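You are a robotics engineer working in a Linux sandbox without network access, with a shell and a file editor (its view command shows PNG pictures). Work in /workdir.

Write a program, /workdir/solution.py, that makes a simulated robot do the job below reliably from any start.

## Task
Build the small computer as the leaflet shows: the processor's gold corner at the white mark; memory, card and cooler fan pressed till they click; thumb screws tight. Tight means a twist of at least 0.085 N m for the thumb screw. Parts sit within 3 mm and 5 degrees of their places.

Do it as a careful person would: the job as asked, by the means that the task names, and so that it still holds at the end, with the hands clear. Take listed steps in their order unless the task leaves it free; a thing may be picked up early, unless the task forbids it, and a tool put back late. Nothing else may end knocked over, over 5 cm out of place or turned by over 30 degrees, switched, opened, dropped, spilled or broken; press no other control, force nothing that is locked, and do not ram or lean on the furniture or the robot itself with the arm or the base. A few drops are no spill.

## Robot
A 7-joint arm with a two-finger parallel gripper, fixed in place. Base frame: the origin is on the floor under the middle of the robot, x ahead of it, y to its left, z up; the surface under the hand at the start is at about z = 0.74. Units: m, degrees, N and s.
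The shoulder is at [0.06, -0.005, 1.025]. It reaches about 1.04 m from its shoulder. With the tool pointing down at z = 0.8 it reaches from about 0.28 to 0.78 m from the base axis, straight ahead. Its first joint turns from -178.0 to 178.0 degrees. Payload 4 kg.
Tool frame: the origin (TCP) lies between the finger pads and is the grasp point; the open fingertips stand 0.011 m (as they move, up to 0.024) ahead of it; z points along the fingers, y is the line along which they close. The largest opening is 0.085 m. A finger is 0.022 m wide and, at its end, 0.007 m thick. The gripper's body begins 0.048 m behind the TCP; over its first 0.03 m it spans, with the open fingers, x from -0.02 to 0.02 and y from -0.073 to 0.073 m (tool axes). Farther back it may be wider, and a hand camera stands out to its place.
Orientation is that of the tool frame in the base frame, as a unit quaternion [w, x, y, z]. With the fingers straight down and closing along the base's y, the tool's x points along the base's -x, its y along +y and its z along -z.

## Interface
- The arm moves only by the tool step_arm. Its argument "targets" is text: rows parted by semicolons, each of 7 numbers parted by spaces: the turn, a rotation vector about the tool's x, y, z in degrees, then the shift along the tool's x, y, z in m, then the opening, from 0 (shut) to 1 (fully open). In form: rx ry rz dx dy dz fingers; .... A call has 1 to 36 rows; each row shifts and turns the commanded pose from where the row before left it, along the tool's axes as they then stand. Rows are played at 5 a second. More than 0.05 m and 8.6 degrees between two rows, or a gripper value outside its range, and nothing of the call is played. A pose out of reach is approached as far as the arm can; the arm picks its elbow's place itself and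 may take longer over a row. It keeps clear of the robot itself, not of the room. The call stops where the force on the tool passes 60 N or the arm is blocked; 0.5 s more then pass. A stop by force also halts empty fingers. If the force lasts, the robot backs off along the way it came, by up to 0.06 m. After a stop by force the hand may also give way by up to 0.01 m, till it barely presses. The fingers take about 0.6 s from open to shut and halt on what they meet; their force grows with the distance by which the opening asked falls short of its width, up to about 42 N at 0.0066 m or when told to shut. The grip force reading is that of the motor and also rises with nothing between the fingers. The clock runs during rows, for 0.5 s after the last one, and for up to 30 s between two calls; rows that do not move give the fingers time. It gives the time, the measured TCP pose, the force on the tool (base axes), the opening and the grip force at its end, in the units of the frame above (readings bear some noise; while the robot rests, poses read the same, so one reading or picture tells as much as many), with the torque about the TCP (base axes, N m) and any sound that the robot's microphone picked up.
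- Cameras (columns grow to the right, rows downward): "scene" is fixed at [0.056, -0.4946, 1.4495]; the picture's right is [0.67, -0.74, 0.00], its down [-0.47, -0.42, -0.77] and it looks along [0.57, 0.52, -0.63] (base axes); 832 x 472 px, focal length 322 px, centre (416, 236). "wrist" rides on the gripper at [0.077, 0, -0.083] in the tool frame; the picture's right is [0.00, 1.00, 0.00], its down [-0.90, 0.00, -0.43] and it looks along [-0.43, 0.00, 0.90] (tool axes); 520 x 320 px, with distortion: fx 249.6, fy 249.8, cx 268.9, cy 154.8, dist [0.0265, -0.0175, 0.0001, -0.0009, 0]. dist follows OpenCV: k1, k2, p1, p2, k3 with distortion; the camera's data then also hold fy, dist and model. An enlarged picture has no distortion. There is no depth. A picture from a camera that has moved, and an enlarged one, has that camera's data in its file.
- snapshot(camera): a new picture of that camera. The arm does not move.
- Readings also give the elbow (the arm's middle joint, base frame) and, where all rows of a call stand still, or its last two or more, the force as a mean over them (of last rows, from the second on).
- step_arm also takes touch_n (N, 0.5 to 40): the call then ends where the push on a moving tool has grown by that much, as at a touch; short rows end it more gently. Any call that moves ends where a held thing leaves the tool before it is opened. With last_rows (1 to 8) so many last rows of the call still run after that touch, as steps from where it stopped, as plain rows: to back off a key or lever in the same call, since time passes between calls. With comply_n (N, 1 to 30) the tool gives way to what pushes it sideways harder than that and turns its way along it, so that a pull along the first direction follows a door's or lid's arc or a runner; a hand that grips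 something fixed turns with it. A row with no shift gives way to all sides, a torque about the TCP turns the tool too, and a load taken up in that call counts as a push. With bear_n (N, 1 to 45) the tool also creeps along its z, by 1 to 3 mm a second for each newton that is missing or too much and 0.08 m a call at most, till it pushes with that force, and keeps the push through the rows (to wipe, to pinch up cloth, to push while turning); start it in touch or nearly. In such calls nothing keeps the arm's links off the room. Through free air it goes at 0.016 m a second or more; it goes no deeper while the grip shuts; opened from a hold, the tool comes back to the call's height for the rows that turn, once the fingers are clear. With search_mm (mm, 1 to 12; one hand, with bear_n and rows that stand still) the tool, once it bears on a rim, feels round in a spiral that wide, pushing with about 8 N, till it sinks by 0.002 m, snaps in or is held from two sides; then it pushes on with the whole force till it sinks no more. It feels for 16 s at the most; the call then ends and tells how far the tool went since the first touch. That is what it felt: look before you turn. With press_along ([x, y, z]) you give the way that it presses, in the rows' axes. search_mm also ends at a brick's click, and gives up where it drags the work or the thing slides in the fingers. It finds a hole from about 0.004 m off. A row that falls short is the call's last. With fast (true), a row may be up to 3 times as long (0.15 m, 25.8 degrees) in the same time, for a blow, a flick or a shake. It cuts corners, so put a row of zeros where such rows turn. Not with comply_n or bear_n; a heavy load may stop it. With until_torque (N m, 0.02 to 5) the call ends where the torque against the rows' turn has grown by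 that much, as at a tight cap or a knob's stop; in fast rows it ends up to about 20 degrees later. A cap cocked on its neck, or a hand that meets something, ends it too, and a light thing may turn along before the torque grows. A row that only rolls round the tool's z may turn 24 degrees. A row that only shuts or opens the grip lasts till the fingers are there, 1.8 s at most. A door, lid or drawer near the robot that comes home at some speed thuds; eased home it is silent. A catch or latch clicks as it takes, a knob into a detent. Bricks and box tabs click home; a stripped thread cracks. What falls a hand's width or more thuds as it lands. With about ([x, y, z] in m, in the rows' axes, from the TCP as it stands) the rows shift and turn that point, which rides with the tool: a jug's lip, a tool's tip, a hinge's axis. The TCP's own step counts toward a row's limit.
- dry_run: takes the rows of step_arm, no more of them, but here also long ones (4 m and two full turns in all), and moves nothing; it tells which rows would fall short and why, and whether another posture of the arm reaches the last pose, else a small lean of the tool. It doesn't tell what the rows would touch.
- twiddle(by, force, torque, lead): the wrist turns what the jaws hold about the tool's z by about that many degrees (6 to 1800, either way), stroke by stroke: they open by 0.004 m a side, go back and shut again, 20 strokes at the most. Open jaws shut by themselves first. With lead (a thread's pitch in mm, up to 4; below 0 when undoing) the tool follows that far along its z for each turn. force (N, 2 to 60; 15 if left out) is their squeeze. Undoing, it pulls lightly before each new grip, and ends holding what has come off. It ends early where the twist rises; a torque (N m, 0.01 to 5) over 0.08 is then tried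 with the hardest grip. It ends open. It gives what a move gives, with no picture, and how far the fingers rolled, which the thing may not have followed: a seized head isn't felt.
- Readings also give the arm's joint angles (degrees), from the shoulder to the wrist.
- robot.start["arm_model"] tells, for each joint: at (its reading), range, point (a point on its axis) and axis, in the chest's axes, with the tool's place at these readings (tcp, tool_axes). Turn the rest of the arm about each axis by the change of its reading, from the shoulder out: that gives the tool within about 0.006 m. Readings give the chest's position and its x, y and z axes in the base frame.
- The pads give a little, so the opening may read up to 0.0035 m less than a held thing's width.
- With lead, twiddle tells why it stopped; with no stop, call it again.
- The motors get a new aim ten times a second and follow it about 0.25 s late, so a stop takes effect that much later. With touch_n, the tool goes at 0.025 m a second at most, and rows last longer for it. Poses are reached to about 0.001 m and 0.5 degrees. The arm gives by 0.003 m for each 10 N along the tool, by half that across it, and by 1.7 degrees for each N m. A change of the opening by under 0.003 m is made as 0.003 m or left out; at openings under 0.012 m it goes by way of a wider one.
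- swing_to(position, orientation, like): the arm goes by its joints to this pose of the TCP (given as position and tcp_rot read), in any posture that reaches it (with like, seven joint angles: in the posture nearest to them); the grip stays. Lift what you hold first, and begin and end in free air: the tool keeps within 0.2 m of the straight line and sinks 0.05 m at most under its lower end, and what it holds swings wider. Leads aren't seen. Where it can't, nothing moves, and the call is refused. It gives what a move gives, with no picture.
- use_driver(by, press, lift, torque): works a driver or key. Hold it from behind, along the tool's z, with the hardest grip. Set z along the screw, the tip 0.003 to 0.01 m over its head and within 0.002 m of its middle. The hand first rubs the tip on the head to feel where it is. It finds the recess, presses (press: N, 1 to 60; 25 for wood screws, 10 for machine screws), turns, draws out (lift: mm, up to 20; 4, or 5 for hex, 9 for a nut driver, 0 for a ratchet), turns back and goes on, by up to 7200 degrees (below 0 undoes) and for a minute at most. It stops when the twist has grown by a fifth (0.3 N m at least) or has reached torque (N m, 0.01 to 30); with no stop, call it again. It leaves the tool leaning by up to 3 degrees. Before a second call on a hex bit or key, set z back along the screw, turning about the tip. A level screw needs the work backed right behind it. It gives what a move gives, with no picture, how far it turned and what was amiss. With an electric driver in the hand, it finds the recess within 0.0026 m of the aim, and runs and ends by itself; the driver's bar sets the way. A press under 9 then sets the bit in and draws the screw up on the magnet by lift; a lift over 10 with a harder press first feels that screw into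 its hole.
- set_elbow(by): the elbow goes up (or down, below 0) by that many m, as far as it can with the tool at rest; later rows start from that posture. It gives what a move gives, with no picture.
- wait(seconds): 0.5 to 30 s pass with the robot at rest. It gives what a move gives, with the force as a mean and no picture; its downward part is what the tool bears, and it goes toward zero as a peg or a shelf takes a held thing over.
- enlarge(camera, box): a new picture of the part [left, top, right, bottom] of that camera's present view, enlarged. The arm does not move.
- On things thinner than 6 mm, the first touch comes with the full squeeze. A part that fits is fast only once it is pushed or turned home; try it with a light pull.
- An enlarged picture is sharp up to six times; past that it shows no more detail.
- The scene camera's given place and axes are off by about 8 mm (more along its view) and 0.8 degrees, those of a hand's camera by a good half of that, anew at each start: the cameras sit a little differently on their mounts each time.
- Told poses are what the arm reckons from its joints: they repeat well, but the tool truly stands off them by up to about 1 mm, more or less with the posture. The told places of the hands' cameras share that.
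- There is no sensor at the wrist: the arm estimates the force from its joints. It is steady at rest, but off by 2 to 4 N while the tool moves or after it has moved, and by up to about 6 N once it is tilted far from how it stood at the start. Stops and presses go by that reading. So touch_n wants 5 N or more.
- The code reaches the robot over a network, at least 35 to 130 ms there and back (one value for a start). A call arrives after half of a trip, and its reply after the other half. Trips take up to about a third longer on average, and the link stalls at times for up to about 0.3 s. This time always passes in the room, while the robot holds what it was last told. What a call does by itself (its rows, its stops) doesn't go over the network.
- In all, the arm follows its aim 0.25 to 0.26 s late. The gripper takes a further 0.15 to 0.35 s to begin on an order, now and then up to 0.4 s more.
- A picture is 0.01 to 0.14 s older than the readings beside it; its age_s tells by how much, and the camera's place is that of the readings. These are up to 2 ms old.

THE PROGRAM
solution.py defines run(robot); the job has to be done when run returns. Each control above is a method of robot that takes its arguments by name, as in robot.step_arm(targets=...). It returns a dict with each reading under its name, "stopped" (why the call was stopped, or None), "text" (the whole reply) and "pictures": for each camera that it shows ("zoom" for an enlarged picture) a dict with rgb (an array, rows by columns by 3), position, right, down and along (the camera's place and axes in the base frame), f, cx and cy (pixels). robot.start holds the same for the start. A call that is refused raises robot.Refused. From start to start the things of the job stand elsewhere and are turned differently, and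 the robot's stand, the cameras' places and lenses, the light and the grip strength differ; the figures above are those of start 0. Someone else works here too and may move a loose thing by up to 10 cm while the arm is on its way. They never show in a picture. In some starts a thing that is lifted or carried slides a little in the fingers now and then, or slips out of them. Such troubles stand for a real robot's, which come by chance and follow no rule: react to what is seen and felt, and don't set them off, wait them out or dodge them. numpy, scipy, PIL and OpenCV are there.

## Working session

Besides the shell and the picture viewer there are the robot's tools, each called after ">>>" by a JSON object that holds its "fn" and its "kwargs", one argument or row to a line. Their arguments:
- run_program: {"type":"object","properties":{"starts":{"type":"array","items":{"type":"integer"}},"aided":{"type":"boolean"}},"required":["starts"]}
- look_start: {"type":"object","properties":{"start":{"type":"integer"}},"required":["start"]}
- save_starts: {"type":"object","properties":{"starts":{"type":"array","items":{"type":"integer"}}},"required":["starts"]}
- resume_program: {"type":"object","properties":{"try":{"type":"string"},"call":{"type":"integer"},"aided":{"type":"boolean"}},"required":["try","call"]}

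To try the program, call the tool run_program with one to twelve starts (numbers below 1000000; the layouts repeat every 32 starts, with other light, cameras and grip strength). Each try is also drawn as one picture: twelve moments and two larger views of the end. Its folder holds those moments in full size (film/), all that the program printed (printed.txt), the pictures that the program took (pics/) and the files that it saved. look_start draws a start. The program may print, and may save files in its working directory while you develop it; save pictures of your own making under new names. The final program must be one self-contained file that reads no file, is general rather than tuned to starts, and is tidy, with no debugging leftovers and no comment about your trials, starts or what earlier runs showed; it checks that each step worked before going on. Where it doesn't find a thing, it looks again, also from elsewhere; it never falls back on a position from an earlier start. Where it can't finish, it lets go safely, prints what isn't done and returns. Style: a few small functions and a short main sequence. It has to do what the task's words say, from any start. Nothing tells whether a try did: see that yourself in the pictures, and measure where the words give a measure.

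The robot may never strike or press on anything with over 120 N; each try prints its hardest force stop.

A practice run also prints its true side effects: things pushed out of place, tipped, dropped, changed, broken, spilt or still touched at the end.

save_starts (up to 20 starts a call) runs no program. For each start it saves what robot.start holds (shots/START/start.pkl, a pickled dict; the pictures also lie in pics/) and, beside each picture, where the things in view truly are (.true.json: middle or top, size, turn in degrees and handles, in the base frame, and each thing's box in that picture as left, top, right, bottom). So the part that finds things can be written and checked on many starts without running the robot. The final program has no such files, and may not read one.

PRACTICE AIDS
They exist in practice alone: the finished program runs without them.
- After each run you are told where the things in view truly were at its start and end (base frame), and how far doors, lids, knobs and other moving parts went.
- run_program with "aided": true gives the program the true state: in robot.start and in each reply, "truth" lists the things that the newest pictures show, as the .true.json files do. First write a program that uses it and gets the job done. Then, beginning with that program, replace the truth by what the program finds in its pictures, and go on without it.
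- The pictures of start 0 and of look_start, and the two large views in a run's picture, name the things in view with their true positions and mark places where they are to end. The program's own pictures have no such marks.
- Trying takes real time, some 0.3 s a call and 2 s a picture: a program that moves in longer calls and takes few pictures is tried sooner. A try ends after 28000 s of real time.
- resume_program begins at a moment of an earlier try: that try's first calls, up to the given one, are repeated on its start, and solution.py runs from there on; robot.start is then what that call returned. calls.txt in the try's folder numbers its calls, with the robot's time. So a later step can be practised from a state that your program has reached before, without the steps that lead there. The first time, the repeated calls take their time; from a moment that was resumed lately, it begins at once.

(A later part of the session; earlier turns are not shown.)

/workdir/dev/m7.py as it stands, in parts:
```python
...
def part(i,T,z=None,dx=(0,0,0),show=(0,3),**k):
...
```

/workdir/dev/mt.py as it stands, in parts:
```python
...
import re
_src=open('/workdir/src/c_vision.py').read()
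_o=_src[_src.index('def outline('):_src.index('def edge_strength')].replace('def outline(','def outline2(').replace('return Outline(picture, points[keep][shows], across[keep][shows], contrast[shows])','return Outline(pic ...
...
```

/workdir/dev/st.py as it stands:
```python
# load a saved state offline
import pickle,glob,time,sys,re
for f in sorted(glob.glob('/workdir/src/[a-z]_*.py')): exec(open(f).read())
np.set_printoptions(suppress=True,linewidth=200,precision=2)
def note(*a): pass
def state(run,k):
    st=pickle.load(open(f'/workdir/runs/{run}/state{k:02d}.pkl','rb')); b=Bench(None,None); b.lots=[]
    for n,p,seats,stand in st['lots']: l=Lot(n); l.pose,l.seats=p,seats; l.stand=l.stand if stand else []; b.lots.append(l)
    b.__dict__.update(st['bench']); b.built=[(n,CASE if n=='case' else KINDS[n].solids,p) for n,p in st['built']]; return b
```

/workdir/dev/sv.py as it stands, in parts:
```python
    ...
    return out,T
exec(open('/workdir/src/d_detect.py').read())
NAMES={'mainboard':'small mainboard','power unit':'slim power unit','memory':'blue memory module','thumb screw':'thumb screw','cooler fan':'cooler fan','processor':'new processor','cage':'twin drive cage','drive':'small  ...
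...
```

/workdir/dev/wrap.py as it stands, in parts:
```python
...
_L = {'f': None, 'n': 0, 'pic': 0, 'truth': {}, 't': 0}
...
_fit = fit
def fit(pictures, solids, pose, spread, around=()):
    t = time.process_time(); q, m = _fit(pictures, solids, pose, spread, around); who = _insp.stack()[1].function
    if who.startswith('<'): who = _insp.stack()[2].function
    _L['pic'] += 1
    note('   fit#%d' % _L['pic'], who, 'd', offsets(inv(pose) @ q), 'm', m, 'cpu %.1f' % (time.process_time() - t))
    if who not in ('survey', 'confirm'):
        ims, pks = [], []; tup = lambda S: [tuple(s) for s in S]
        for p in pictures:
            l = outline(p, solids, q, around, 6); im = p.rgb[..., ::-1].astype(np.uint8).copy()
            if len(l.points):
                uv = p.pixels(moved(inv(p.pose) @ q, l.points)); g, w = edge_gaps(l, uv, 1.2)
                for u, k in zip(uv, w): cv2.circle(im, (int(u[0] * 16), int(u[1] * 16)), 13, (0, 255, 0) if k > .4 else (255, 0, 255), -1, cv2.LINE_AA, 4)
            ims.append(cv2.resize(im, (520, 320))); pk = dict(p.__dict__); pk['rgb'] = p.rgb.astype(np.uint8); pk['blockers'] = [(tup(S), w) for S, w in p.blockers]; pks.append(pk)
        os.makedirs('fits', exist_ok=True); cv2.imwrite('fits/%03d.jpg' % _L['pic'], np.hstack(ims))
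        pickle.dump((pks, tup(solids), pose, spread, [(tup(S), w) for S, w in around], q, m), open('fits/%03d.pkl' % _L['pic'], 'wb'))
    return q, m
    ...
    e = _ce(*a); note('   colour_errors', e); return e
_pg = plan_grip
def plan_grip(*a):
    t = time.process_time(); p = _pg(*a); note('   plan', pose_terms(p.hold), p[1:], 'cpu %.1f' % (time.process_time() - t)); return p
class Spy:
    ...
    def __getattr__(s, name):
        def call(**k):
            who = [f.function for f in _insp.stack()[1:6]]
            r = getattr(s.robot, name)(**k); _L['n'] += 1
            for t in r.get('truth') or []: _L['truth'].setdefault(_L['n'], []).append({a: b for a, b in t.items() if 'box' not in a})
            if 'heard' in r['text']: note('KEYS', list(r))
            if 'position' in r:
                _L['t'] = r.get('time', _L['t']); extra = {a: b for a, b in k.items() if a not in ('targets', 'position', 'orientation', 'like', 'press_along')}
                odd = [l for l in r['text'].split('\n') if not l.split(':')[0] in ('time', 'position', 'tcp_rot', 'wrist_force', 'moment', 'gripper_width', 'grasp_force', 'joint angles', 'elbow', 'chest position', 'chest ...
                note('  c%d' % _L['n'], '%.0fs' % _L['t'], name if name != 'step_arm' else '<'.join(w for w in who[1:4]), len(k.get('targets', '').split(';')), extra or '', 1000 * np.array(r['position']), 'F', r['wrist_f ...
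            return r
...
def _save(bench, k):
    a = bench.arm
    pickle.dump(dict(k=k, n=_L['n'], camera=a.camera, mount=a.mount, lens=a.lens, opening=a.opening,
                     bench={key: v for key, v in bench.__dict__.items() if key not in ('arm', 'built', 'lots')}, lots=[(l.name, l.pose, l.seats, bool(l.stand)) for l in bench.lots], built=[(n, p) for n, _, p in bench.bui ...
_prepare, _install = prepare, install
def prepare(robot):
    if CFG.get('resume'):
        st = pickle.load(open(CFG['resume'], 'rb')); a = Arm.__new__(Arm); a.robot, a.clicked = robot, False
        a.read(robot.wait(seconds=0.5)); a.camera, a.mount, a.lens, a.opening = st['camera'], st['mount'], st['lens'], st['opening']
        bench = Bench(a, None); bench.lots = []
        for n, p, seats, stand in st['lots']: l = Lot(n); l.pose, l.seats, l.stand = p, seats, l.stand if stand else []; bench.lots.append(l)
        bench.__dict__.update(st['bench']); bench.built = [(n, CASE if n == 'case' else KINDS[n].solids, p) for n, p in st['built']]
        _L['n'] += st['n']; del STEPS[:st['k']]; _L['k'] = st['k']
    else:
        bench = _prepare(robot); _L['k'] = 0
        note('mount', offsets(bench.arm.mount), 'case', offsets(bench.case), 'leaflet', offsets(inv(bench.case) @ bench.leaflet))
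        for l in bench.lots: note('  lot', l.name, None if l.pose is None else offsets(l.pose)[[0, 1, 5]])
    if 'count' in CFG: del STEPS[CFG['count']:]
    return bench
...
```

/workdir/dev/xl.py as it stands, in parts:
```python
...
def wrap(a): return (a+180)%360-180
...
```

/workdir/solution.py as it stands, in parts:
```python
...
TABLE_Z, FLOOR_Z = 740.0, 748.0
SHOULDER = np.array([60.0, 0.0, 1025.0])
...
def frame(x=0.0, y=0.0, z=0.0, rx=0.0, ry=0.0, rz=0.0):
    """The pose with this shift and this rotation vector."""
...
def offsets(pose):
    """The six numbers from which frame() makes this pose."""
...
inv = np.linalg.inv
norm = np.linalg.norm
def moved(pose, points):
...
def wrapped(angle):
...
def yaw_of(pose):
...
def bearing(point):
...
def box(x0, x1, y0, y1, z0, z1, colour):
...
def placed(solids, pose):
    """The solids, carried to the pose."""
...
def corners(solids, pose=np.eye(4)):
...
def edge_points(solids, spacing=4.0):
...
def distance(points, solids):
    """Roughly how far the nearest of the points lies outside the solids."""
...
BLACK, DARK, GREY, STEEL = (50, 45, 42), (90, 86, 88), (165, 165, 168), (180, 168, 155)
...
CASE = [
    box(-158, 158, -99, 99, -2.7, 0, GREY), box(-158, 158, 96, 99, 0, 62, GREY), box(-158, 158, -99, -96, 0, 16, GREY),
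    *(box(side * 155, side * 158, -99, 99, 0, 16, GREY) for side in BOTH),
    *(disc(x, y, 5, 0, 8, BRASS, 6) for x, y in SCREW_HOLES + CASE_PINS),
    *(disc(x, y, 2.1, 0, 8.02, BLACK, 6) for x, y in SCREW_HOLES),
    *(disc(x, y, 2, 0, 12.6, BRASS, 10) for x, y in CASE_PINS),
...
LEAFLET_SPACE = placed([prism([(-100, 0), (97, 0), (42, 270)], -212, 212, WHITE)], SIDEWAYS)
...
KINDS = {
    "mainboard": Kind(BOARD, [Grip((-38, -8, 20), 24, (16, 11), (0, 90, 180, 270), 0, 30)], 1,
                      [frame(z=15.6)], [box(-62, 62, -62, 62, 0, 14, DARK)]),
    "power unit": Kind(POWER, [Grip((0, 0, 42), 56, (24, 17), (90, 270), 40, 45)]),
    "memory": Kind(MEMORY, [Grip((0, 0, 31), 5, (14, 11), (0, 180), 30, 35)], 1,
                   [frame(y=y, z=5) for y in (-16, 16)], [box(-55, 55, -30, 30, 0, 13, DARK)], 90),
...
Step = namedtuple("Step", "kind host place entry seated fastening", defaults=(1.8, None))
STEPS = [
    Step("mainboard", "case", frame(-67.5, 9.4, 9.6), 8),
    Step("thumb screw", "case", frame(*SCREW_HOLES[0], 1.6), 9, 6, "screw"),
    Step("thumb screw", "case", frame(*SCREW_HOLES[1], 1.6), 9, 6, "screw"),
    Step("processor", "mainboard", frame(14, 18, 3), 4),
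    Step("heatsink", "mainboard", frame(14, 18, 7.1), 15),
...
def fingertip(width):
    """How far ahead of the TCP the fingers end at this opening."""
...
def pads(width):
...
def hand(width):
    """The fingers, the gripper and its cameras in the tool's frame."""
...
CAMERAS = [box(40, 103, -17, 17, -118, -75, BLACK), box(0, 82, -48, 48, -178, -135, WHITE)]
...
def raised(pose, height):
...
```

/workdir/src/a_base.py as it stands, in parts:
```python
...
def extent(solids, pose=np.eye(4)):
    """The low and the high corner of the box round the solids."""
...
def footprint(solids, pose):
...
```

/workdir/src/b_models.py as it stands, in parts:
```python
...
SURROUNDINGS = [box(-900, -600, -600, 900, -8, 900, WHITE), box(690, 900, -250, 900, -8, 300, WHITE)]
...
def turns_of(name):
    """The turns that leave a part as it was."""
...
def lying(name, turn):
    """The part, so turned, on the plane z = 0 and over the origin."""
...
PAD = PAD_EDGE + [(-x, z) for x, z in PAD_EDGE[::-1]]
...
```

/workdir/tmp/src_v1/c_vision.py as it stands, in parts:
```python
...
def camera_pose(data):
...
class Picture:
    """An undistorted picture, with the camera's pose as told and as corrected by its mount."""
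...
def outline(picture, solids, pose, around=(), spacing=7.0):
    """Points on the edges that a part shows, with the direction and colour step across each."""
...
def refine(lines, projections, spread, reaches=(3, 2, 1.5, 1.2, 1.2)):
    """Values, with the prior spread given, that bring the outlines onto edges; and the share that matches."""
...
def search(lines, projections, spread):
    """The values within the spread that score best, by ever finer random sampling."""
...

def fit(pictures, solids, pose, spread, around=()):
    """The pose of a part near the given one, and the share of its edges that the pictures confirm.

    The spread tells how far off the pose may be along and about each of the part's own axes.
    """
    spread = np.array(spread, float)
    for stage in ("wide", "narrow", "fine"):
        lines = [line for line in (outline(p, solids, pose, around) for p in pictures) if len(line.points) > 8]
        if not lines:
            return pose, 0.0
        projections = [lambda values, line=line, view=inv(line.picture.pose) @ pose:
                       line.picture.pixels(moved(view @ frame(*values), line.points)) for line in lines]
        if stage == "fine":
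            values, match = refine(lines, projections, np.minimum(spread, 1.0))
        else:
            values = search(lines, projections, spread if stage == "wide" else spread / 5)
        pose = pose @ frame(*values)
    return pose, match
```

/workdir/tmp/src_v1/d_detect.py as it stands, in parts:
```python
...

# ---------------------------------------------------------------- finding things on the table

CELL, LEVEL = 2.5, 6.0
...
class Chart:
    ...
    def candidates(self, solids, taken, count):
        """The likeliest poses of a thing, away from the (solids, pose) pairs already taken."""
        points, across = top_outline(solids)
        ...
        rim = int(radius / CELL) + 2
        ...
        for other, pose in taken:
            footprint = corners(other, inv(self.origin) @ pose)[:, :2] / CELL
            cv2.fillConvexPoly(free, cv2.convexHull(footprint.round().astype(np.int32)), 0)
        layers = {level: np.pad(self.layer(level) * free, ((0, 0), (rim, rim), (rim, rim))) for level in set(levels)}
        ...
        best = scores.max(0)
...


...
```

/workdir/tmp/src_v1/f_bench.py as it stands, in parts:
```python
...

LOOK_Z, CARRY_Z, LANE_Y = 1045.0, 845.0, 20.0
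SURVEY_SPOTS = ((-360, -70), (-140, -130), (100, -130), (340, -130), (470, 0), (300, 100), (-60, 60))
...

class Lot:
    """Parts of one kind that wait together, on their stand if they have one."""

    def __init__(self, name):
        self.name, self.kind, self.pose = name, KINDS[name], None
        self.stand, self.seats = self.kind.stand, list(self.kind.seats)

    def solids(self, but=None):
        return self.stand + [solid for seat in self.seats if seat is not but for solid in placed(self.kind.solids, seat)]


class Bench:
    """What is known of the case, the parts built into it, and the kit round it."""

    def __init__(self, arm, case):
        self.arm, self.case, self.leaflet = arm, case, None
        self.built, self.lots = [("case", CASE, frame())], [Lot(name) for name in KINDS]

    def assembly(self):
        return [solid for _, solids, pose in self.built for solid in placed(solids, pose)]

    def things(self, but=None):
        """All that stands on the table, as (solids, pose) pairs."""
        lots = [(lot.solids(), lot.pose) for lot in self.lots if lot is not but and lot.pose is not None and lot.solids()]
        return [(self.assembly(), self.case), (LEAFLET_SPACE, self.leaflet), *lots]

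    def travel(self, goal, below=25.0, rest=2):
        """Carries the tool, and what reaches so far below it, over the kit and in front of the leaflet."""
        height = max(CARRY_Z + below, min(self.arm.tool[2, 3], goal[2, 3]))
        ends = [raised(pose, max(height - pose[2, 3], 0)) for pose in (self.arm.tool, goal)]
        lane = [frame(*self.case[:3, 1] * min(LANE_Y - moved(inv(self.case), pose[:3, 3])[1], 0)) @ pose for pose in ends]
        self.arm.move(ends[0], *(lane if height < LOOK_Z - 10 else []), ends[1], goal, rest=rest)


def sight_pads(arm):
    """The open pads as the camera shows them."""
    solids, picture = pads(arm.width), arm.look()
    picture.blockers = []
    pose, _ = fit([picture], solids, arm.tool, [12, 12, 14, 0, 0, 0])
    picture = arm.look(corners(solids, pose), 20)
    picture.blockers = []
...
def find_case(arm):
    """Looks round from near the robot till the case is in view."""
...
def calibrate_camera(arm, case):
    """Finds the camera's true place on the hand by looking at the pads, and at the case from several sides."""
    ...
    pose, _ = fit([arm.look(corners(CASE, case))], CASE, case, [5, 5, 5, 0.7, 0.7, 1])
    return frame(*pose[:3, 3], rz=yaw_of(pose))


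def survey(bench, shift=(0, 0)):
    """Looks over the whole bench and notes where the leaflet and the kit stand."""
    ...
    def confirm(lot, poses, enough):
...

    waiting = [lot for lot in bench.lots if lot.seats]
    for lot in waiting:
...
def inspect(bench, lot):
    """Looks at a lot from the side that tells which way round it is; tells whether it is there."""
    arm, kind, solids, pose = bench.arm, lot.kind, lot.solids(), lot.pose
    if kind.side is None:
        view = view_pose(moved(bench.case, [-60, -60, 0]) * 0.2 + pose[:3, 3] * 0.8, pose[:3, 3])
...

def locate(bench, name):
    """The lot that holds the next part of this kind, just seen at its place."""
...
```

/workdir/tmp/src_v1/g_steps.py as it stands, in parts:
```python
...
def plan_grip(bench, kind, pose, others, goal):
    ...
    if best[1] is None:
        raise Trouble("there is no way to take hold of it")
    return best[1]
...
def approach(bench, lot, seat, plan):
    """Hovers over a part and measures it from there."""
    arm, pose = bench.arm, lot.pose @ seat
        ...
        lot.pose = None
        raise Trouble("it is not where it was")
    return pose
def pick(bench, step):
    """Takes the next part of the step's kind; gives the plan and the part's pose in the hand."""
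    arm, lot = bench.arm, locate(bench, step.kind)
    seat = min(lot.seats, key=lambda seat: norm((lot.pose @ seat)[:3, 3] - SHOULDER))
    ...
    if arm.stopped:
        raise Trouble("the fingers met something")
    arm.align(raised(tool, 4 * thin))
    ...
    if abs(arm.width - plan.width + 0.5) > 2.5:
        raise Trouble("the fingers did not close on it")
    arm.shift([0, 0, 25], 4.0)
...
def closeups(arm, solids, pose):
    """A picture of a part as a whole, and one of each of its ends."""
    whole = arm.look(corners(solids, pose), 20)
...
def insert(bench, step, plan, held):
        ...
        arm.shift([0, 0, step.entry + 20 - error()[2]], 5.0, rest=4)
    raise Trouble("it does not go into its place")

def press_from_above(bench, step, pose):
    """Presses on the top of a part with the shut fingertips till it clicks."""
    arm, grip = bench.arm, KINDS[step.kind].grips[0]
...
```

```bash
cd /workdir && python - <<'EOF'
def sub(path, old, new, count=1):
    s = open(path).read(); assert old in s, (path, old[:60]); open(path, 'w').write(s.replace(old, new, count))
D = 'src/d_detect.py'; d = open(D).read(); k = d.index("# ---------------------------------------------------------------- finding")
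cal, rest = d[:k], d[k:]; open(D, 'w').write(rest)
C = 'src/c_vision.py'
s = open(C).read()
s = s[:s.index("def fit(")] + '''def fit(pictures, solids, pose, spread, around=(), pivot=None):
    """The pose of a part near the given one, and the share of its edges that the pictures confirm.

    The spread tells how far off the pose may be along and about the axes of the pivot, by default level ones.
    """
    if pivot is None:
        pivot = frame(*extent(solids, pose).mean(0), rz=yaw_of(pose))
    spread, inner = np.array(spread, float), inv(pivot) @ pose
    solids = placed(solids, inner)
    for stage in ("wide", "narrow", "fine"):
        lines = [line for line in (outline(p, solids, pivot, around) for p in pictures) if len(line.points) > 8]
        if not lines:
            return pose, 0.0
        projections = [lambda values, line=line, view=inv(line.picture.pose) @ pivot:
                       line.picture.pixels(moved(view @ frame(*values), line.points)) for line in lines]
        if stage == "fine":
            values, match = refine(lines, projections, np.minimum(spread, 1.0))
        else:
            values = search(lines, projections, spread if stage == "wide" else spread / 5)
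        pivot = pivot @ frame(*values)
    return pivot @ inner, match


''' + cal
open(C, 'w').write(s)
sub(D, '''            footprint = corners(other, inv(self.origin) @ pose)[:, :2] / CELL
            cv2.fillConvexPoly(free, cv2.convexHull(footprint.round().astype(np.int32)), 0)''',
'''            cv2.fillConvexPoly(free, np.round(footprint(other, inv(self.origin) @ pose) / CELL).astype(np.int32), 0)''')
EOF
cat > src/e_motion.py <<'EOF'
# ---------------------------------------------------------------- the arm

FULL_OPENING, UPPER_ARM, FOREARM, WRIST_TO_TCP = 85.3, 420.8, 314.4, 309.5
CAMERA_TILT = 25.4
STILL = np.zeros(6)


class Trouble(Exception):
    """A step did not work."""


class Slipped(Trouble):
    """The part has left the fingers."""


def hand_pose(point, heading, pitch=0.0):
    """The tool pointing down, its camera towards the heading, pitched about the closing line."""
    return frame(*point, rz=heading) @ frame(rx=180) @ frame(ry=pitch)


def heading_of(tool):
    return np.degrees(np.arctan2(tool[..., 1, 0] + tool[..., 0, 1], tool[..., 0, 0] - tool[..., 1, 1]))


def lean_of(tool):
    return np.degrees(np.arctan2(norm(tool[..., :2, 2], axis=-1), -tool[..., 2, 2]))


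def pose_terms(tool):
    """The tool's position, the level rotation vector by which it leans, and its heading without that lean."""
    axis = np.cross([0, 0, -1], tool[:3, 2])
    return np.r_[tool[:3, 3], axis / (norm(axis) + 1e-12) * lean_of(tool), heading_of(tool)]


def wrist_of(tool):
    return tool[..., :3, 3] - WRIST_TO_TCP * tool[..., :3, 2]


def wrist_roll(tool):
    """About the angle of the last joint in this pose, with the elbow up."""
    return wrapped(heading_of(tool) - bearing(wrist_of(tool)))


def reachable(tool):
    """Whether the arm takes this pose with the elbow up and some room left in its joints."""
    wrist = wrist_of(tool) - SHOULDER
    span, out = norm(wrist, axis=-1), norm(wrist[..., :2], axis=-1)
    slope = np.arctan2(wrist[..., 2], out) - np.arccos(
        np.clip((span ** 2 + FOREARM ** 2 - UPPER_ARM ** 2) / (2 * span * FOREARM), -1, 1))
    bend = np.cos(slope) * (wrist[..., :2] * tool[..., :2, 2]).sum(-1) / out + np.sin(slope) * tool[..., 2, 2]
    return (span > 248) & (span < UPPER_ARM + FOREARM - 8) & (out > 110) & (bend > np.cos(np.radians(110)))


class Arm:
    """Moves the tool, takes pictures and keeps the latest readings."""

    def __init__(self, robot):
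        self.robot, self.opening, self.clicked = robot, FULL_OPENING, False
        self.read(robot.start)
        self.lens = robot.start["pictures"]["wrist"]
        self.camera, self.mount = inv(self.tool) @ camera_pose(self.lens), frame()

    def read(self, reply):
        self.stopped, self.joints = reply["stopped"], reply["joint angles"]
        self.tool = frame(*1000 * np.array(reply["position"]))
        self.tool[:3, :3] = Rotation.from_quat(np.roll(reply["tcp_rot"], -1)).as_matrix()
        self.width, self.elbow = 1000 * reply["gripper_width"], 1000 * np.array(reply["elbow"])
        self.force = np.array(reply.get("mean force", reply["wrist_force"]), float)
        self.clicked |= any(sound in str(reply.get("heard")) for sound in ("click", "snap"))
        if self.stopped and "left the tool" in self.stopped:
            raise Slipped("it slipped out of the fingers")

    def call(self, control, **arguments):
        try:
            self.read(getattr(self.robot, control)(**arguments))
        except self.robot.Refused as refusal:
            raise Trouble("the robot refused: %s" % refusal) from refusal

    def play(self, steps, **options):
        """Plays steps, each the six offsets in the tool's frame, until one stops."""
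        rows = [" ".join("%.6f" % value for value in (*step[3:], *step[:3] / 1000, min(self.opening / FULL_OPENING, 1)))
                for step in steps]
        for first in range(0, len(rows), 36):
            self.call("step_arm", targets=";".join(rows[first:first + 36]), **options)
            if self.stopped:
                return

    def go(self, *goals, pace=36.0, rest=2, **options):
        """Goes straight from goal to goal, turning the way that keeps the last joint within its range."""
        poses, roll = [self.tool], self.joints[6] + wrapped(wrist_roll(self.tool) - self.joints[6])
        for goal in goals:
            start = pose_terms(poses[-1])
            change = pose_terms(goal) - start
            swing = wrapped(bearing(wrist_of(goal)) - bearing(wrist_of(poses[-1])))
            change[6] = wrist_roll(goal) - roll + swing if abs(wrapped(change[6])) > 15 else wrapped(change[6])
            roll += change[6] - swing
            count = int(np.ceil(max(norm(change[:3]) / pace, (norm(change[3:6]) + abs(change[6])) / 6.5, 0.1)))
            share = np.arange(1, count + 1) / count
            poses += [frame(*terms[:6]) @ hand_pose([0, 0, 0], terms[6])
                      for terms in start + np.outer(share - 0.04 * np.sin(2 * np.pi * share), change)]
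        self.play([offsets(inv(a) @ b) for a, b in zip(poses, poses[1:])] + [STILL] * rest, **options)

    def move(self, *goals, **options):
        """Goes through free air."""
        self.go(*goals, **options)
        error = offsets(inv(self.tool) @ goals[-1])
        if self.stopped or norm(error[:3]) > 8 or norm(error[3:]) > 6:
            raise Trouble("the arm did not get where it should")

    def align(self, goal):
        """Goes through free air and takes out what the joints' friction leaves over."""
        self.move(goal, pace=12.0)
        for _ in range(6):
            error = offsets(inv(self.tool) @ goal)
            if (np.abs(error) < 0.3).all():
                return
            self.move(self.tool @ frame(*0.7 * error))

    def shift(self, vector, pace, rest=1, **options):
        """Shifts the commanded pose by a vector in the base frame."""
        count = int(np.ceil(norm(vector) / pace + 1e-6))
        self.play([np.r_[self.tool[:3, :3].T @ vector / count, 0, 0, 0]] * count + [STILL] * rest, **options)

    def press(self, push, unloaded, point, target, hold, give):
        """Presses with a growing force till a click or the push is reached, then lets up.

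        The point, in the tool's frame, is held over the target, from which the arm's sag would drive it outward,
        and gives way to what pushes it sideways.
        """
        aim, outward = self.tool[:3, 3], frame(rz=bearing(target))[:3, 0]
        for _ in range(14):
            load = self.force - unloaded
            if self.clicked or load[2] > push - 2 or moved(self.tool, point)[2] < target[2] - 4:
                break
            deeper = 0.45 * min(push - load[2], 5 + load[2] / 3, 12)
            sideways = (hold * (target - moved(self.tool, point)) + give * load) * [1, 1, 0] - 0.12 * deeper * outward
            self.shift(sideways - [0, 0, deeper], 2.0, rest=3)
            aim = aim + sideways - [0, 0, deeper]
            note("      p", (moved(self.tool, point) - target) @ frame(rz=bearing(target))[:3, :3], (self.force - unloaded) @ frame(rz=bearing(target))[:3, :3])  #D
            if self.stopped:
                return
        self.shift(self.tool[:3, 3] - aim, 5.0, rest=3)

    def grip(self, opening):
        self.opening = opening
        self.play([STILL] * 3)

    def raise_elbow(self):
        """Puts the elbow up again if it has wandered to the side."""
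        sideways = frame(rz=bearing(wrist_of(self.tool)))[:3, 1]
        if abs((self.elbow - SHOULDER) @ sideways) > 110:
            self.call("set_elbow", by=0.2)

    def swing(self, goal):
        """Goes by the joints to the goal, and arrives with the elbow up."""
        quaternion = np.roll(Rotation.from_matrix(goal[:3, :3]).as_quat(), 1)
        self.call("swing_to", position=(goal[:3, 3] / 1000).tolist(), orientation=quaternion.tolist(),
                  like=[float(bearing(goal[:3, 3])), 20, 0, 80, 0, 80, float(wrist_roll(goal))])

    def look(self, points=None, margin=8.0):
        """A picture of the hand camera, enlarged on the points if there are any."""
        size = np.array(self.lens["rgb"].shape[1::-1])
        low, high = np.zeros(2), size
        if points is not None:
            seen = moved(inv(self.tool @ self.camera @ self.mount), points)
            pixels = [self.lens["cx"], self.lens["cy"]] + self.lens["f"] * seen[:, :2] / np.maximum(seen[:, 2:], 1)
            low, high = np.clip([pixels.min(0) - margin, pixels.max(0) + margin], 0, size)
        half = max(*(high - low) / size, 0.17) * size / 2
        middle = np.clip((low + high) / 2, half, size - half)
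        reply = self.robot.enlarge(camera="wrist", box=[int(round(v)) for v in (*middle - half, *middle + half)])
        picture = Picture(reply["pictures"]["zoom"], self.mount)
        self.tool = picture.told @ inv(self.camera)
        picture.blockers = [(hand(self.width - 1.2), self.tool)]
        return picture


EOF
python - <<'EOF'
s = open('/workdir/tmp/src_v1/f_bench.py').read()
a, b = s.index("class Lot:"), s.index("def sight_pads")
s = s[:a] + '''class Lot:
    """Parts of one kind that wait together: of the kit, on their stand if they have one, or loose ones."""

    def __init__(self, name, pose=None, seats=None):
        self.name, self.kind, self.pose, self.loose = name, KINDS[name], pose, seats is not None
        self.stand, self.seats = ([], seats) if self.loose else (self.kind.stand, list(self.kind.seats))

    def solids(self, but=None):
        return self.stand + [solid for seat in self.seats if seat is not but for solid in placed(self.kind.solids, seat)]


class Bench:
    """What is known of the case, the parts built into it, the kit round it and the part in the hand."""

    def __init__(self, arm, case):
        self.arm, self.case, self.leaflet = arm, case, None
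        self.built, self.lots = [("case", CASE, frame())], [Lot(name) for name in KINDS]
        self.load, self.held = [], None
        self.lost = None

    def assembly(self):
        return [solid for _, solids, pose in self.built for solid in placed(solids, pose)]

    def things(self, but=None):
        """All that stands on the table, as (solids, pose) pairs."""
        lots = [(lot.solids(), lot.pose) for lot in self.lots if lot is not but and lot.pose is not None and lot.solids()]
        return [(self.assembly(), self.case), *lots, (LEAFLET_SPACE, self.leaflet)]

    def goal(self, step):
        if isinstance(step.host, Lot):
            return step.host.pose @ step.place
        return self.case @ next(pose for name, _, pose in self.built if name == step.host) @ step.place

    def unwind(self):
        """Rises high and takes the arm's plain posture again."""
        spot = SHOULDER + moved(frame(rz=bearing(moved(self.case, [0, -100, 0]))), [400, 0, 75])
        self.arm.go(raised(self.arm.tool, max(LOOK_Z - self.arm.tool[2, 3], 0)))
        self.arm.swing(hand_pose(spot, bearing(spot)))

    def route(self, goal):
        """A way that takes the hand and its load over the kit and past the front of the leaflet."""
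        start = self.arm.tool
        moving = hand(self.arm.width) + CAMERAS + (placed(self.load, self.held) if self.load else [])
        top = max(KIT_Z, *(extent(*thing)[1, 2] for thing in self.things()[:-1]))
        below = max(tool[2, 3] - extent(moving, tool)[0, 2] for tool in (start, goal))
        height = max(top + 25 + below, min(start[2, 3], goal[2, 3]))
        ends = [raised(tool, max(height - tool[2, 3], 0)) for tool in (start, goal)]
        lane = [frame(*self.case[:3, 1] * min(LANE_Y - moved(inv(self.case), tool[:3, 3])[1], 0)) @ tool for tool in ends]
        return ends[0], *(lane if height < LOOK_Z - 10 else []), ends[1], goal

    def travel(self, goal, rest=2):
        if abs(self.arm.joints[2]) < 60:
            self.arm.go(*self.route(goal), rest=rest)
            if not self.arm.stopped and norm((self.arm.tool - goal)[:3, 3]) < 8:
                return
        note("UNWIND", self.arm.joints)  #D
        self.unwind()
        self.arm.move(*self.route(goal), rest=rest)


''' + s[b:]
s = s.replace("LOOK_Z, CARRY_Z, LANE_Y = 1045.0, 845.0, 20.0", "LOOK_Z, KIT_Z, LANE_Y = 1045.0, 815.0, 20.0")
s = s.replace("    return frame(*pose[:3, 3], rz=yaw_of(pose))\n", "    return frame(*pose[:2, 3], FLOOR_Z, rz=yaw_of(pose))\n")
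s = s.replace("waiting = [lot for lot in bench.lots if lot.seats]", "waiting = [lot for lot in bench.lots if lot.seats and not lot.loose]")
s = s.replace("kind.side", "kind.front")
s = s[:s.index("def locate(")] + '''def find_lost(bench):
    raise Trouble("it was not found again")


def locate(bench, name):
    """The lot that holds the next part of this kind."""
    if bench.lost is not None:
        find_lost(bench, name)
    lot = next(lot for lot in bench.lots if lot.name == name and lot.seats)
    for shift in ((0, 0), (60, -50), (-50, 50), (30, 80)):
        if lot.pose is None:
            survey(bench, shift)
        if lot.loose or lot.pose is not None and inspect(bench, lot):
            return lot
    raise Trouble("it was not found")


'''
s = s.replace("def find_lost(bench):", "def find_lost(bench, name):")
open('/workdir/src/f_bench.py', 'w').write(s)
EOF
rm src/g_steps.py
cat > src/h_plan.py <<'EOF'
# ---------------------------------------------------------------- planning a move

Holds = namedtuple("Holds", "tools points widths depths costs")
Plan = namedtuple("Plan", "step hold width depth opening")
REGRASP_COST = 22.0


def face_holds(handle, face, half):
    """The holds from over one face of a handle, as (tool, point held, width, depth, area of the pad that bears)."""
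    pad = np.array([(x, 0, -z) for x in np.arange(-10.5, 11) for z in np.arange(0.25, 37, 0.5) if abs(x) - z < 8.6])
    reach = 10 * int(max(half[0] - 11, 0) / 10)
    for depth, pitch in product(handle.depths, np.arange(-60, 61, 7.5)):
        tip = hand_pose([0, 0, 0], 0, pitch)
        tip = raised(tip, -depth - moved(tip, [(x, 0, z) for x, z in PAD])[:, 2].min())
        x, _, z = moved(tip, pad).T
        x, tool = x[(z < 0) & (z > -2 * half[2])], face @ tip @ frame(z=-fingertip(2 * half[1]))
        for slide in range(-reach, reach + 1, 10):
            slid = tool.copy()
            slid[:3, 3] += (slide - x.mean()) * face[:3, 0]
            yield slid, moved(face, [slide, 0, -depth / 2]), 2 * half[1], depth, (abs(x - x.mean() + slide) < half[0]).sum() / 2


@lru_cache(None)
def holds_of(name):
    """All ways to hold a part that keep the fingers off the rest of it, in the part's frame."""
    kind, found = KINDS[name], []
    for handle, axes in product(kind.handles, Rotation.create_group("O").as_matrix()):
        across, bounds = "xyz"[np.abs(axes[:, 1]).argmax()], np.reshape(handle.bounds, (3, 2))
        if across not in handle.across:
            continue
        half = np.abs(axes.T @ np.ptp(bounds, axis=1)) / 2
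        face = frame(*bounds.mean(1) + half[2] * axes[:, 2])
        face[:3, :3] = axes
        fingers = edge_points(hand(2 * half[1] + 1)[:-1], 8.0)
        proud = [solid for solid in kind.solids if np.abs(corners([solid], inv(face))[:, 1]).max() > half[1] + 0.5]
        for tool, point, width, depth, area in face_holds(handle, face, half):
            if not proud or distance(moved(tool, fingers), proud) > 0.05:
                cost = 80 / np.sqrt(area) + 2 * handle.across.index(across)
                found += [(turn @ tool, moved(turn, point), width, depth, cost) for turn in turns_of(name)]
    return Holds(*map(np.array, zip(*found)))


def strain(name, pose, upright=False):
    """What each hold costs with the part in this pose; endless where the arm or the table rule it out."""
    holds = holds_of(name)
    costs = np.full(len(holds.costs), np.inf)
    some = np.flatnonzero(holds.tools[:, :3, 2] @ pose[2, :3] < -np.cos(np.radians(1 if upright else 62)))
    tools = pose @ holds.tools[some]
    lean, roll = lean_of(tools), wrist_roll(tools)
    possible = (abs(roll) < 165 - 0.8 * lean) & reachable(tools) & reachable(raised(tools, 120))
    for width in np.unique(holds.widths):
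        these = np.flatnonzero(possible & (holds.widths[some] == width))
        lowest = (tools[these, 2, :3] @ corners(pads(width) + CAMERAS).T).min(1) + tools[these, 2, 3]
        possible[these] = lowest > TABLE_Z + 0.1
    lever = norm((holds.points[some] - extent(KINDS[name].solids).mean(0)) @ pose[:2, :3].T, axis=1)
    costs[some[possible]] = (lean / 16 + (lever / 21) ** 2 + (roll / 130) ** 4)[possible]
    return costs


def clearance(widths, tool, solids):
    """The gap between the hand, at each of these openings, and the solids."""
    own = placed(CAMERAS + [solid for width in widths for solid in hand(width)], tool)
    spine = moved(tool, [[0, 0, z] for z in (0, -80, -160, -280)])
    near = [solid for solid in solids if distance(spine, [solid]) < 120]
    return min(distance(edge_points(own), near), distance(corners(near), own)) if near else np.inf


def obstacles(bench, lot, seat):
    """All solids that the hand must keep off while it moves the part in this seat."""
    things = [*bench.things(but=lot), (lot.solids(but=seat), lot.pose), (SURROUNDINGS, bench.case)]
    return [solid for thing in things for solid in placed(*thing)]


def rest_step(lot, seat):
    """The step that puts a part down in this seat."""
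    sunk = max(extent(lot.stand)[1, 2] - extent(lot.kind.solids, seat)[0, 2], 0) if lot.stand else 0
    return Step(lot.name, lot, seat, sunk + 1, 0.6 * sunk if sunk > 2 else 10)


def free_spots(bench, radius, count=2):
    """Places on the table, well within reach, where a part has room all round."""
    spots = moved(bench.case, [(x, y, TABLE_Z - FLOOR_Z) for x in range(-440, 481, 20) for y in range(-180, 181, 20)])
    outlines = [footprint(*thing) for thing in bench.things()]
    room = np.array([min(-cv2.pointPolygonTest(line, spot[:2].tolist(), True) for line in outlines) for spot in spots]) - radius
    merit = np.minimum(room, 70) - abs(norm((spots - SHOULDER)[:, :2], axis=1) - 480) / 3
    merit[(room < 10) | (moved(inv(bench.case), spots)[:, 1] - radius < -225)] = -np.inf
    for _ in range(count):
        if merit.max() > -np.inf:
            best = spots[merit.argmax()]
            merit[norm(spots - best, axis=1) < 150] = -np.inf
            yield best


def rests(bench, name, leaving):
    """The steps that would put a part down for another hold: in the vacant slots of its stand, or on the table."""
    kind, steps = KINDS[name], []
    for lot in bench.lots:
        if lot.name == name and lot.stand and lot.pose is not None:
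            taken = [extent(kind.solids, seat).mean(0) for seat in lot.seats if seat is not leaving]
            for seat, slot in product(kind.seats, kind.slots):
                if all(norm((middle - seat[:3, 3])[:2]) > 15 for middle in taken):
                    steps += [rest_step(lot, frame(*seat[:3, 3]) @ frame(rz=turn) @ frame(*-seat[:3, 3]) @ seat @ slot)
                              for turn in (0, 180)]
    for spot in free_spots(bench, norm(np.ptp(extent(kind.solids), axis=0)) / 2):
        for side, yaw in product(kind.sides, range(0, 360 // min(kind.symmetry, 1), 45)):
            steps.append(rest_step(Lot(name, frame(*spot, rz=bearing(spot) + yaw), []), lying(name, side)))
    return steps


def move_costs(bench, step, lot, seat):
    """The places that a part could go to next, and for each place and hold the cost of the whole way to its goal."""
    goals = [step._replace(place=step.place @ turn) for turn in turns_of(step.name)]
    targets, holds = goals + rests(bench, step.name, seat), holds_of(step.name)
    strains = np.array([strain(step.name, bench.goal(target), target.fastening == "screw") for target in targets])
    onward = np.r_[np.zeros(len(goals)), np.full(len(targets) - len(goals), np.inf)]
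    for _ in range(3):
        by_hold = (strains + onward[:, None]).min(0) + holds.costs
        onward[len(goals):] = REGRASP_COST + (strains[len(goals):] + by_hold).min(1)
    return targets, strain(step.name, lot.pose @ seat) + holds.costs + strains + onward[:, None]


def plan_move(bench, step, lot, seat):
    """The plainest hold, and the place to take the part to, with room for the hand at both ends."""
    holds, solids = holds_of(step.name), obstacles(bench, lot, seat)
    targets, costs = move_costs(bench, step, lot, seat)

    @lru_cache(None)
    def room(k, spare):
        return clearance((holds.widths[k], max(holds.widths[k] + spare, 13)), lot.pose @ seat @ holds.tools[k], solids)

    best, lowest = None, np.inf
    for t, k in zip(*np.unravel_index(np.argsort(costs, None)[:2500], costs.shape)):
        if costs[t, k] >= lowest:
            break
        width, spare = holds.widths[k], 12 if room(k, 12) > 2 else 5
        if room(k, spare) > 0.5:
            gap = min(room(k, spare), 1.5 + clearance((width, max(width + 4, 13)), bench.goal(targets[t]) @ holds.tools[k], solids))
            cost = costs[t, k] + 2 * max(3 - gap, 0) + (spare < 12)
            if gap > 0.5 and cost < lowest:
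                best, lowest = Plan(targets[t], holds.tools[k], width, holds.depths[k], max(width + spare, 13)), cost
    if best is None:
        raise Trouble("there is no way to take hold of it")
    note("   cost", lowest)  #D
    return best


EOF
cat > src/i_steps.py <<'EOF'
# ---------------------------------------------------------------- picking and placing

NUDGES = ((0, 0), (0, 0), (0.9, 0), (-0.9, 0), (0, 0.9), (0, -0.9))
SCREW_TORQUE = 0.1


def headroom(tool, solids, pose):
    """How far the tool has to rise for its fingers to be over a part."""
    return extent(solids, pose)[1, 2] - extent(pads(0), tool)[0, 2]


def approach(bench, lot, seat, plan):
    """Hovers over a part and measures it from there."""
    arm, solids, pose = bench.arm, lot.kind.solids, lot.pose @ seat
    tool = pose @ plan.hold
    arm.opening = plan.opening + 20
    bench.travel(raised(tool, max(45, headroom(tool, solids, pose) + 20, TABLE_Z + 105 - tool[2, 3])), rest=4)
    picture = arm.look(corners(solids, pose), 12)
    picture.blockers += bench.things(but=lot)
    turns = lot.kind.symmetry < 12 or lot.loose
    pose, match = fit([picture], solids, pose, [3, 3, 0.3, 0, 0, 2 * turns], [(lot.solids(but=seat), lot.pose)])
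    if match < 0.35:
        raise Trouble("it is not where it was")
    return pose


def take(bench, lot, seat, plan):
    """Closes the fingers on a part. For a shallow hold they feel for the depth and squeeze gently."""
    arm, shallow = bench.arm, plan.depth < 5
    tool = approach(bench, lot, seat, plan) @ plan.hold
    arm.opening = plan.width + 3.6 if shallow else plan.opening
    arm.move(raised(tool, arm.tool[2, 3] - tool[2, 3] - 10))
    arm.go(raised(tool, 4), pace=5.0, touch_n=8)
    if arm.stopped:
        raise Trouble("the fingers met something")
    arm.align(raised(tool, 4 * shallow))
    if shallow:
        arm.shift([0, 0, -8], 0.8, touch_n=5)
    note("felt", offsets(inv(tool) @ arm.tool))  #D
    hold = plan.hold if shallow else plan.hold @ frame(*offsets(inv(tool) @ arm.tool) * [1, 0, 1, 0, 1, 0])
    arm.grip(plan.width - 2.2 if shallow else 0)
    if abs(arm.width - plan.width + 0.5) > 2.5 or arm.width < 0.3:
        raise Trouble("the fingers did not close on it")
    lot.seats = [other for other in lot.seats if other is not seat]
    bench.load, bench.held = lot.kind.solids, inv(hold)
    arm.shift([0, 0, 25], 4.0)


def closeups(arm, solids, pose, margin):
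    """A picture of a part as a whole, and one of each of its ends."""
    whole = arm.look(corners(solids, pose), margin)
    points = moved(pose, outline(whole, solids, pose).points)
    if not len(points):
        return [whole]
    rows = whole.pixels(moved(inv(whole.pose), points))[:, 1]
    return [whole, *(arm.look(points[abs(rows - end) <= 0.25 * np.ptp(rows)], margin) for end in (rows.min(), rows.max()))]


def measure_held(bench, gripped):
    """Corrects the pose of the part in the hand; only a clear gain counts as a slide or a turn between the pads."""
    arm, solids, around = bench.arm, bench.load, bench.things()[:-1]
    pictures = closeups(arm, solids, arm.tool @ gripped, 45)
    pose, pivot = arm.tool @ gripped, frame(*moved(arm.tool, [0, 0, fingertip(arm.width) - 6]), rz=yaw_of(arm.tool @ frame(rz=90)) + 90)
    best, match = fit(pictures, solids, pose, [1.2, 0.6, 0, 0.3, 0, 0.3], around, pivot)
    for spread, gain in (([1.2, 0.6, 5, 0.3, 0, 0.3], 0.1), ([3, 0.6, 5, 0.3, 5, 0.3], 0.17)):
        other, better = fit(pictures, solids, raised(pose, -3), spread, around, pivot)
        if better > match + gain and np.abs(offsets(inv(best) @ other)).max() > 1.5:
            best, match = other, better
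    note("held", offsets(inv(pivot) @ best @ inv(pose) @ pivot), match)  #D
    if match < 0.2:
        raise Trouble("it does not sit in the hand as it should")
    bench.held = inv(arm.tool) @ best


def measure_host(bench, step, part):
    """Corrects the pose of the step's host by a picture, in which the part is passed over; gives the height that it shows."""
    lot = step.host if isinstance(step.host, Lot) else None
    if lot and not lot.stand:
        return 0.0
    solids, pose = (lot.solids(), lot.pose) if lot else (bench.assembly(), bench.case)
    picture = bench.arm.look(corners([box(-90, 90, -90, 90, 0, 1, GREY)], frame(*bench.goal(step)[:3, 3], rz=yaw_of(pose))))
    picture.blockers += [(KINDS[step.name].solids, part)] + (bench.things(but=lot) if lot else [])
    seen, match = fit([picture], solids, raised(pose, 0.5), [3, 3, 0.5, 0, 0, 1.5] if lot else [2, 2, 1, 0, 0, 0.4])
    if match < 0.35 or len(outline(picture, solids, seen).points) < (40 if lot else 150):
        return 0.0
    level = raised(seen, pose[2, 3] - seen[2, 3])
    if lot:
        lot.pose = level
    else:
        bench.case = level
    for index, (name, solids, place) in enumerate(bench.built):
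        if name == step.host == "cage":
            cage, match = fit([picture], solids, seen @ place, [1, 1, 0, 0, 0, 0.5])
            bench.built[index] = name, solids, inv(seen) @ cage if match > 0.5 else place
    return seen[2, 3] - pose[2, 3]


def lower(bench, step):
    """Lowers the held part by feel; tells whether it went into its place."""
    arm, goal = bench.arm, bench.goal(step)
    arm.clicked, unloaded = False, arm.force

    def height():
        return (arm.tool @ bench.held - goal)[2, 3]

    for _ in range(3):
        arm.shift([0, 0, -height() - 2.5], 1.2, rest=2, touch_n=7)
        stuck = height()
        note("depth", offsets(inv(goal) @ arm.tool @ bench.held))  #D
        if stuck > step.seated and (step.fastening == "screw" or isinstance(step.host, Lot)):
            arm.play([STILL] * 4, bear_n=9, search_mm=3, press_along=(-arm.tool[2, :3]).tolist())
        elif step.fastening == "click":
            arm.press(30, unloaded, bench.held[:3, 3], goal[:3, 3], 0.5, 0.17)
        elif stuck > step.seated:
            arm.press(14, unloaded, bench.held[:3, 3], goal[:3, 3], 0.25, 0.25)
        note("then", offsets(inv(goal) @ arm.tool @ bench.held))  #D
        if height() < step.seated or height() > stuck - 1:
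            break
    return height() < step.seated


def insert(bench, step, gripped):
    """Carries the held part to its place and puts it in, with a new look before each attempt."""
    arm = bench.arm
    bench.travel(raised(bench.goal(step) @ inv(bench.held), step.entry + 20), rest=4)
    for nudge in NUDGES:
        measure_held(bench, gripped)
        measure_host(bench, step, arm.tool @ bench.held)
        arm.align(frame(*moved(frame(rz=yaw_of(bench.case)), [*nudge, step.entry + 3])) @ bench.goal(step) @ inv(bench.held))
        if lower(bench, step):
            return
        arm.shift([0, 0, step.entry + 20 - (arm.tool @ bench.held - bench.goal(step))[2, 3]], 5.0, rest=4)
    raise Trouble("it does not go into its place")


def release(bench, spare=4.0):
    """Opens the fingers a little and rises clear of the part, which counts as lost till it is noted somewhere."""
    arm, solids = bench.arm, bench.load
    bench.lost, bench.load = arm.tool @ bench.held, []
    arm.grip(max(arm.width + spare + 0.5, 13))
    arm.shift([0, 0, max(headroom(arm.tool, solids, bench.lost) + 6, 25)], 5.0)


def put_down(bench, step, gripped):
    """Sets the held part down in a seat, to take it again from there."""
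    insert(bench, step, gripped)
    release(bench, 6.0)
    lot, bench.lost = step.host, None
    lot.seats.insert(0, step.place)
    bench.lots = [lot] + [other for other in bench.lots if other is not lot]


def tighten(bench, slide):
    """Turns a thumb screw till the twist is reached; the hand first goes after one that has slid down in it."""
    arm = bench.arm
    if slide > 1.5:
        arm.call("twiddle", by=270, force=15, torque=SCREW_TORQUE, lead=1.0)
        arm.shift([0, 0, -slide], 3.0)
    for _ in range(6):
        arm.call("twiddle", by=1800, force=15, torque=SCREW_TORQUE, lead=1.0)
        if arm.stopped:
            break
    return "torque asked" in str(arm.stopped)


def press_from_above(bench, step):
    """Presses on the top of a part with the shut fingertips till it clicks."""
    arm, pose = bench.arm, bench.goal(step)
    spot = moved(pose, [0, 0, extent(KINDS[step.name].solids)[1, 2]])
    heading = min((heading_of(arm.tool) + turn for turn in (90, -90)), key=lambda h: abs(wrapped(h - bearing(spot))))
    top = hand_pose(spot, heading) @ frame(z=-fingertip(0))
    arm.opening = 0
    arm.move(raised(top, 30))
    for _ in range(2):
        arm.align(raised(top, 8))
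        unloaded = arm.force
        arm.shift([0, 0, -12], 1.2, rest=2, touch_n=6)
        note("top", offsets(inv(top) @ arm.tool))  #D
        arm.press(54, unloaded, [0, 0, fingertip(0)], spot, 0.6, 0.15)
        note("top", offsets(inv(top) @ arm.tool), arm.clicked)  #D
        arm.shift([0, 0, 25], 5.0)
        if arm.clicked:
            return
    raise Trouble("it does not click")


def check(bench, step):
    """Looks whether a part sits in its place, and notes it as built."""
    arm, solids = bench.arm, KINDS[step.name].solids
    arm.opening = FULL_OPENING
    arm.move(raised(arm.tool, 45), rest=4)
    height = measure_host(bench, step, bench.goal(step))
    goal, case = raised(bench.goal(step), height), raised(bench.case, height)
    pictures, around = closeups(arm, solids, goal, 30), [(bench.assembly(), case)]
    pose, match = fit(pictures, solids, goal, [1.5, 1.5, 0, 0, 0, 1], around)
    askew, better = fit(pictures, solids, raised(goal, 3), [4, 4, 6, 4, 4, 3], around)
    note("result", offsets(inv(goal) @ pose), match, "askew", offsets(inv(goal) @ askew), better)  #D
    if not step.fastening and (match < 0.25 or better > match + 0.25 and norm((askew - goal)[:3, 3]) > 3):
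        raise Trouble("it does not sit in its place")
    bench.built.append((step.name, solids, inv(case) @ pose))
    bench.lost = None


def build_in(bench, step, gripped):
    """Puts the held part in its place, fastens it and checks it."""
    arm = bench.arm
    insert(bench, step, gripped)
    tight = step.fastening != "screw" or tighten(bench, (bench.held - gripped)[2, 3])
    release(bench, 0.0 if step.fastening == "screw" else 4.0)
    if not tight:
        raise Trouble("it does not get tight")
    if step.fastening == "click" and not arm.clicked:
        press_from_above(bench, step)
    check(bench, step)


def let_go(bench):
    """Leaves the hand empty and clear of things; a part in it is lowered till it rests on something."""
    arm = bench.arm
    if bench.load:
        arm.shift([0, 0, TABLE_Z - extent(bench.load, arm.tool @ bench.held)[0, 2]], 5.0, touch_n=8)
        release(bench)
    else:
        arm.grip(max(arm.width + 5, 13))
    arm.shift([0, 0, 40], 8.0)


def move_part(bench, step):
    """Moves the step's part once: into its place, or where it can be held better. Tells whether it is in its place."""
    lot = locate(bench, step.name)
    seat = min(lot.seats, key=lambda seat: (seat[2, 2] > 0.9, norm((lot.pose @ seat)[:3, 3] - SHOULDER)))
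    plan = plan_move(bench, step, lot, seat)
    try:
        take(bench, lot, seat, plan)
    except Trouble:
        if lot.loose and not bench.load:
            bench.lost = lot.pose @ lot.seats.pop()
        raise
    gripped = bench.held
    if isinstance(plan.step.host, Lot):
        put_down(bench, plan.step, gripped)
        return False
    try:
        build_in(bench, plan.step, gripped)
    except Trouble as trouble:
        if bench.load and not isinstance(trouble, Slipped):
            put_down(bench, rest_step(lot, seat), gripped)
        raise
    return True


def install(bench, step):
    """Works on a step till it is done, starting afresh after each trouble."""
    troubles = []
    for _ in range(14):
        try:
            if move_part(bench, step):
                return
        except Trouble as trouble:
            note("TROUBLE", repr(trouble), "call", _L["n"])  #D
            troubles.append(trouble)
            if bench.load and isinstance(trouble, Slipped):
                bench.lost, bench.load = bench.arm.tool @ bench.held, []
            let_go(bench)
            if len(troubles) > 6:
                raise
    raise Trouble("no hold leads to its place")


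def prepare(robot):
    arm = Arm(robot)
    bench = Bench(arm, calibrate_camera(arm, find_case(arm)))
    survey(bench)
    return bench


def run(robot):
    done = 0
    try:
        bench = prepare(robot)
        for step in STEPS:
            install(bench, step)
            done += 1
        bench.arm.shift([0, 0, 80], 20.0)
    except Trouble as trouble:
        if done < len(STEPS):
            print("Stopped at the %s: %s." % (STEPS[done].name, trouble))
            print("Not done:", ", ".join(step.name for step in STEPS[done:]))
EOF
cat > build.sh <<'EOF'
#!/bin/bash
# build.sh final | build.sh '{cfg}' [experiment.py]
cd /workdir; cat src/[a-z]_*.py > solution.py
if [ "$1" != final ]; then echo "CFG = ${1:-dict()}" >> solution.py; cat dev/wrap.py $2 >> solution.py; else sed -i '/#D$/d' solution.py; fi
python -c "import ast;ast.parse(open('solution.py').read())"
EOF
python - <<'EOF'
p='/workdir/dev/wrap.py'; s=open(p).read()
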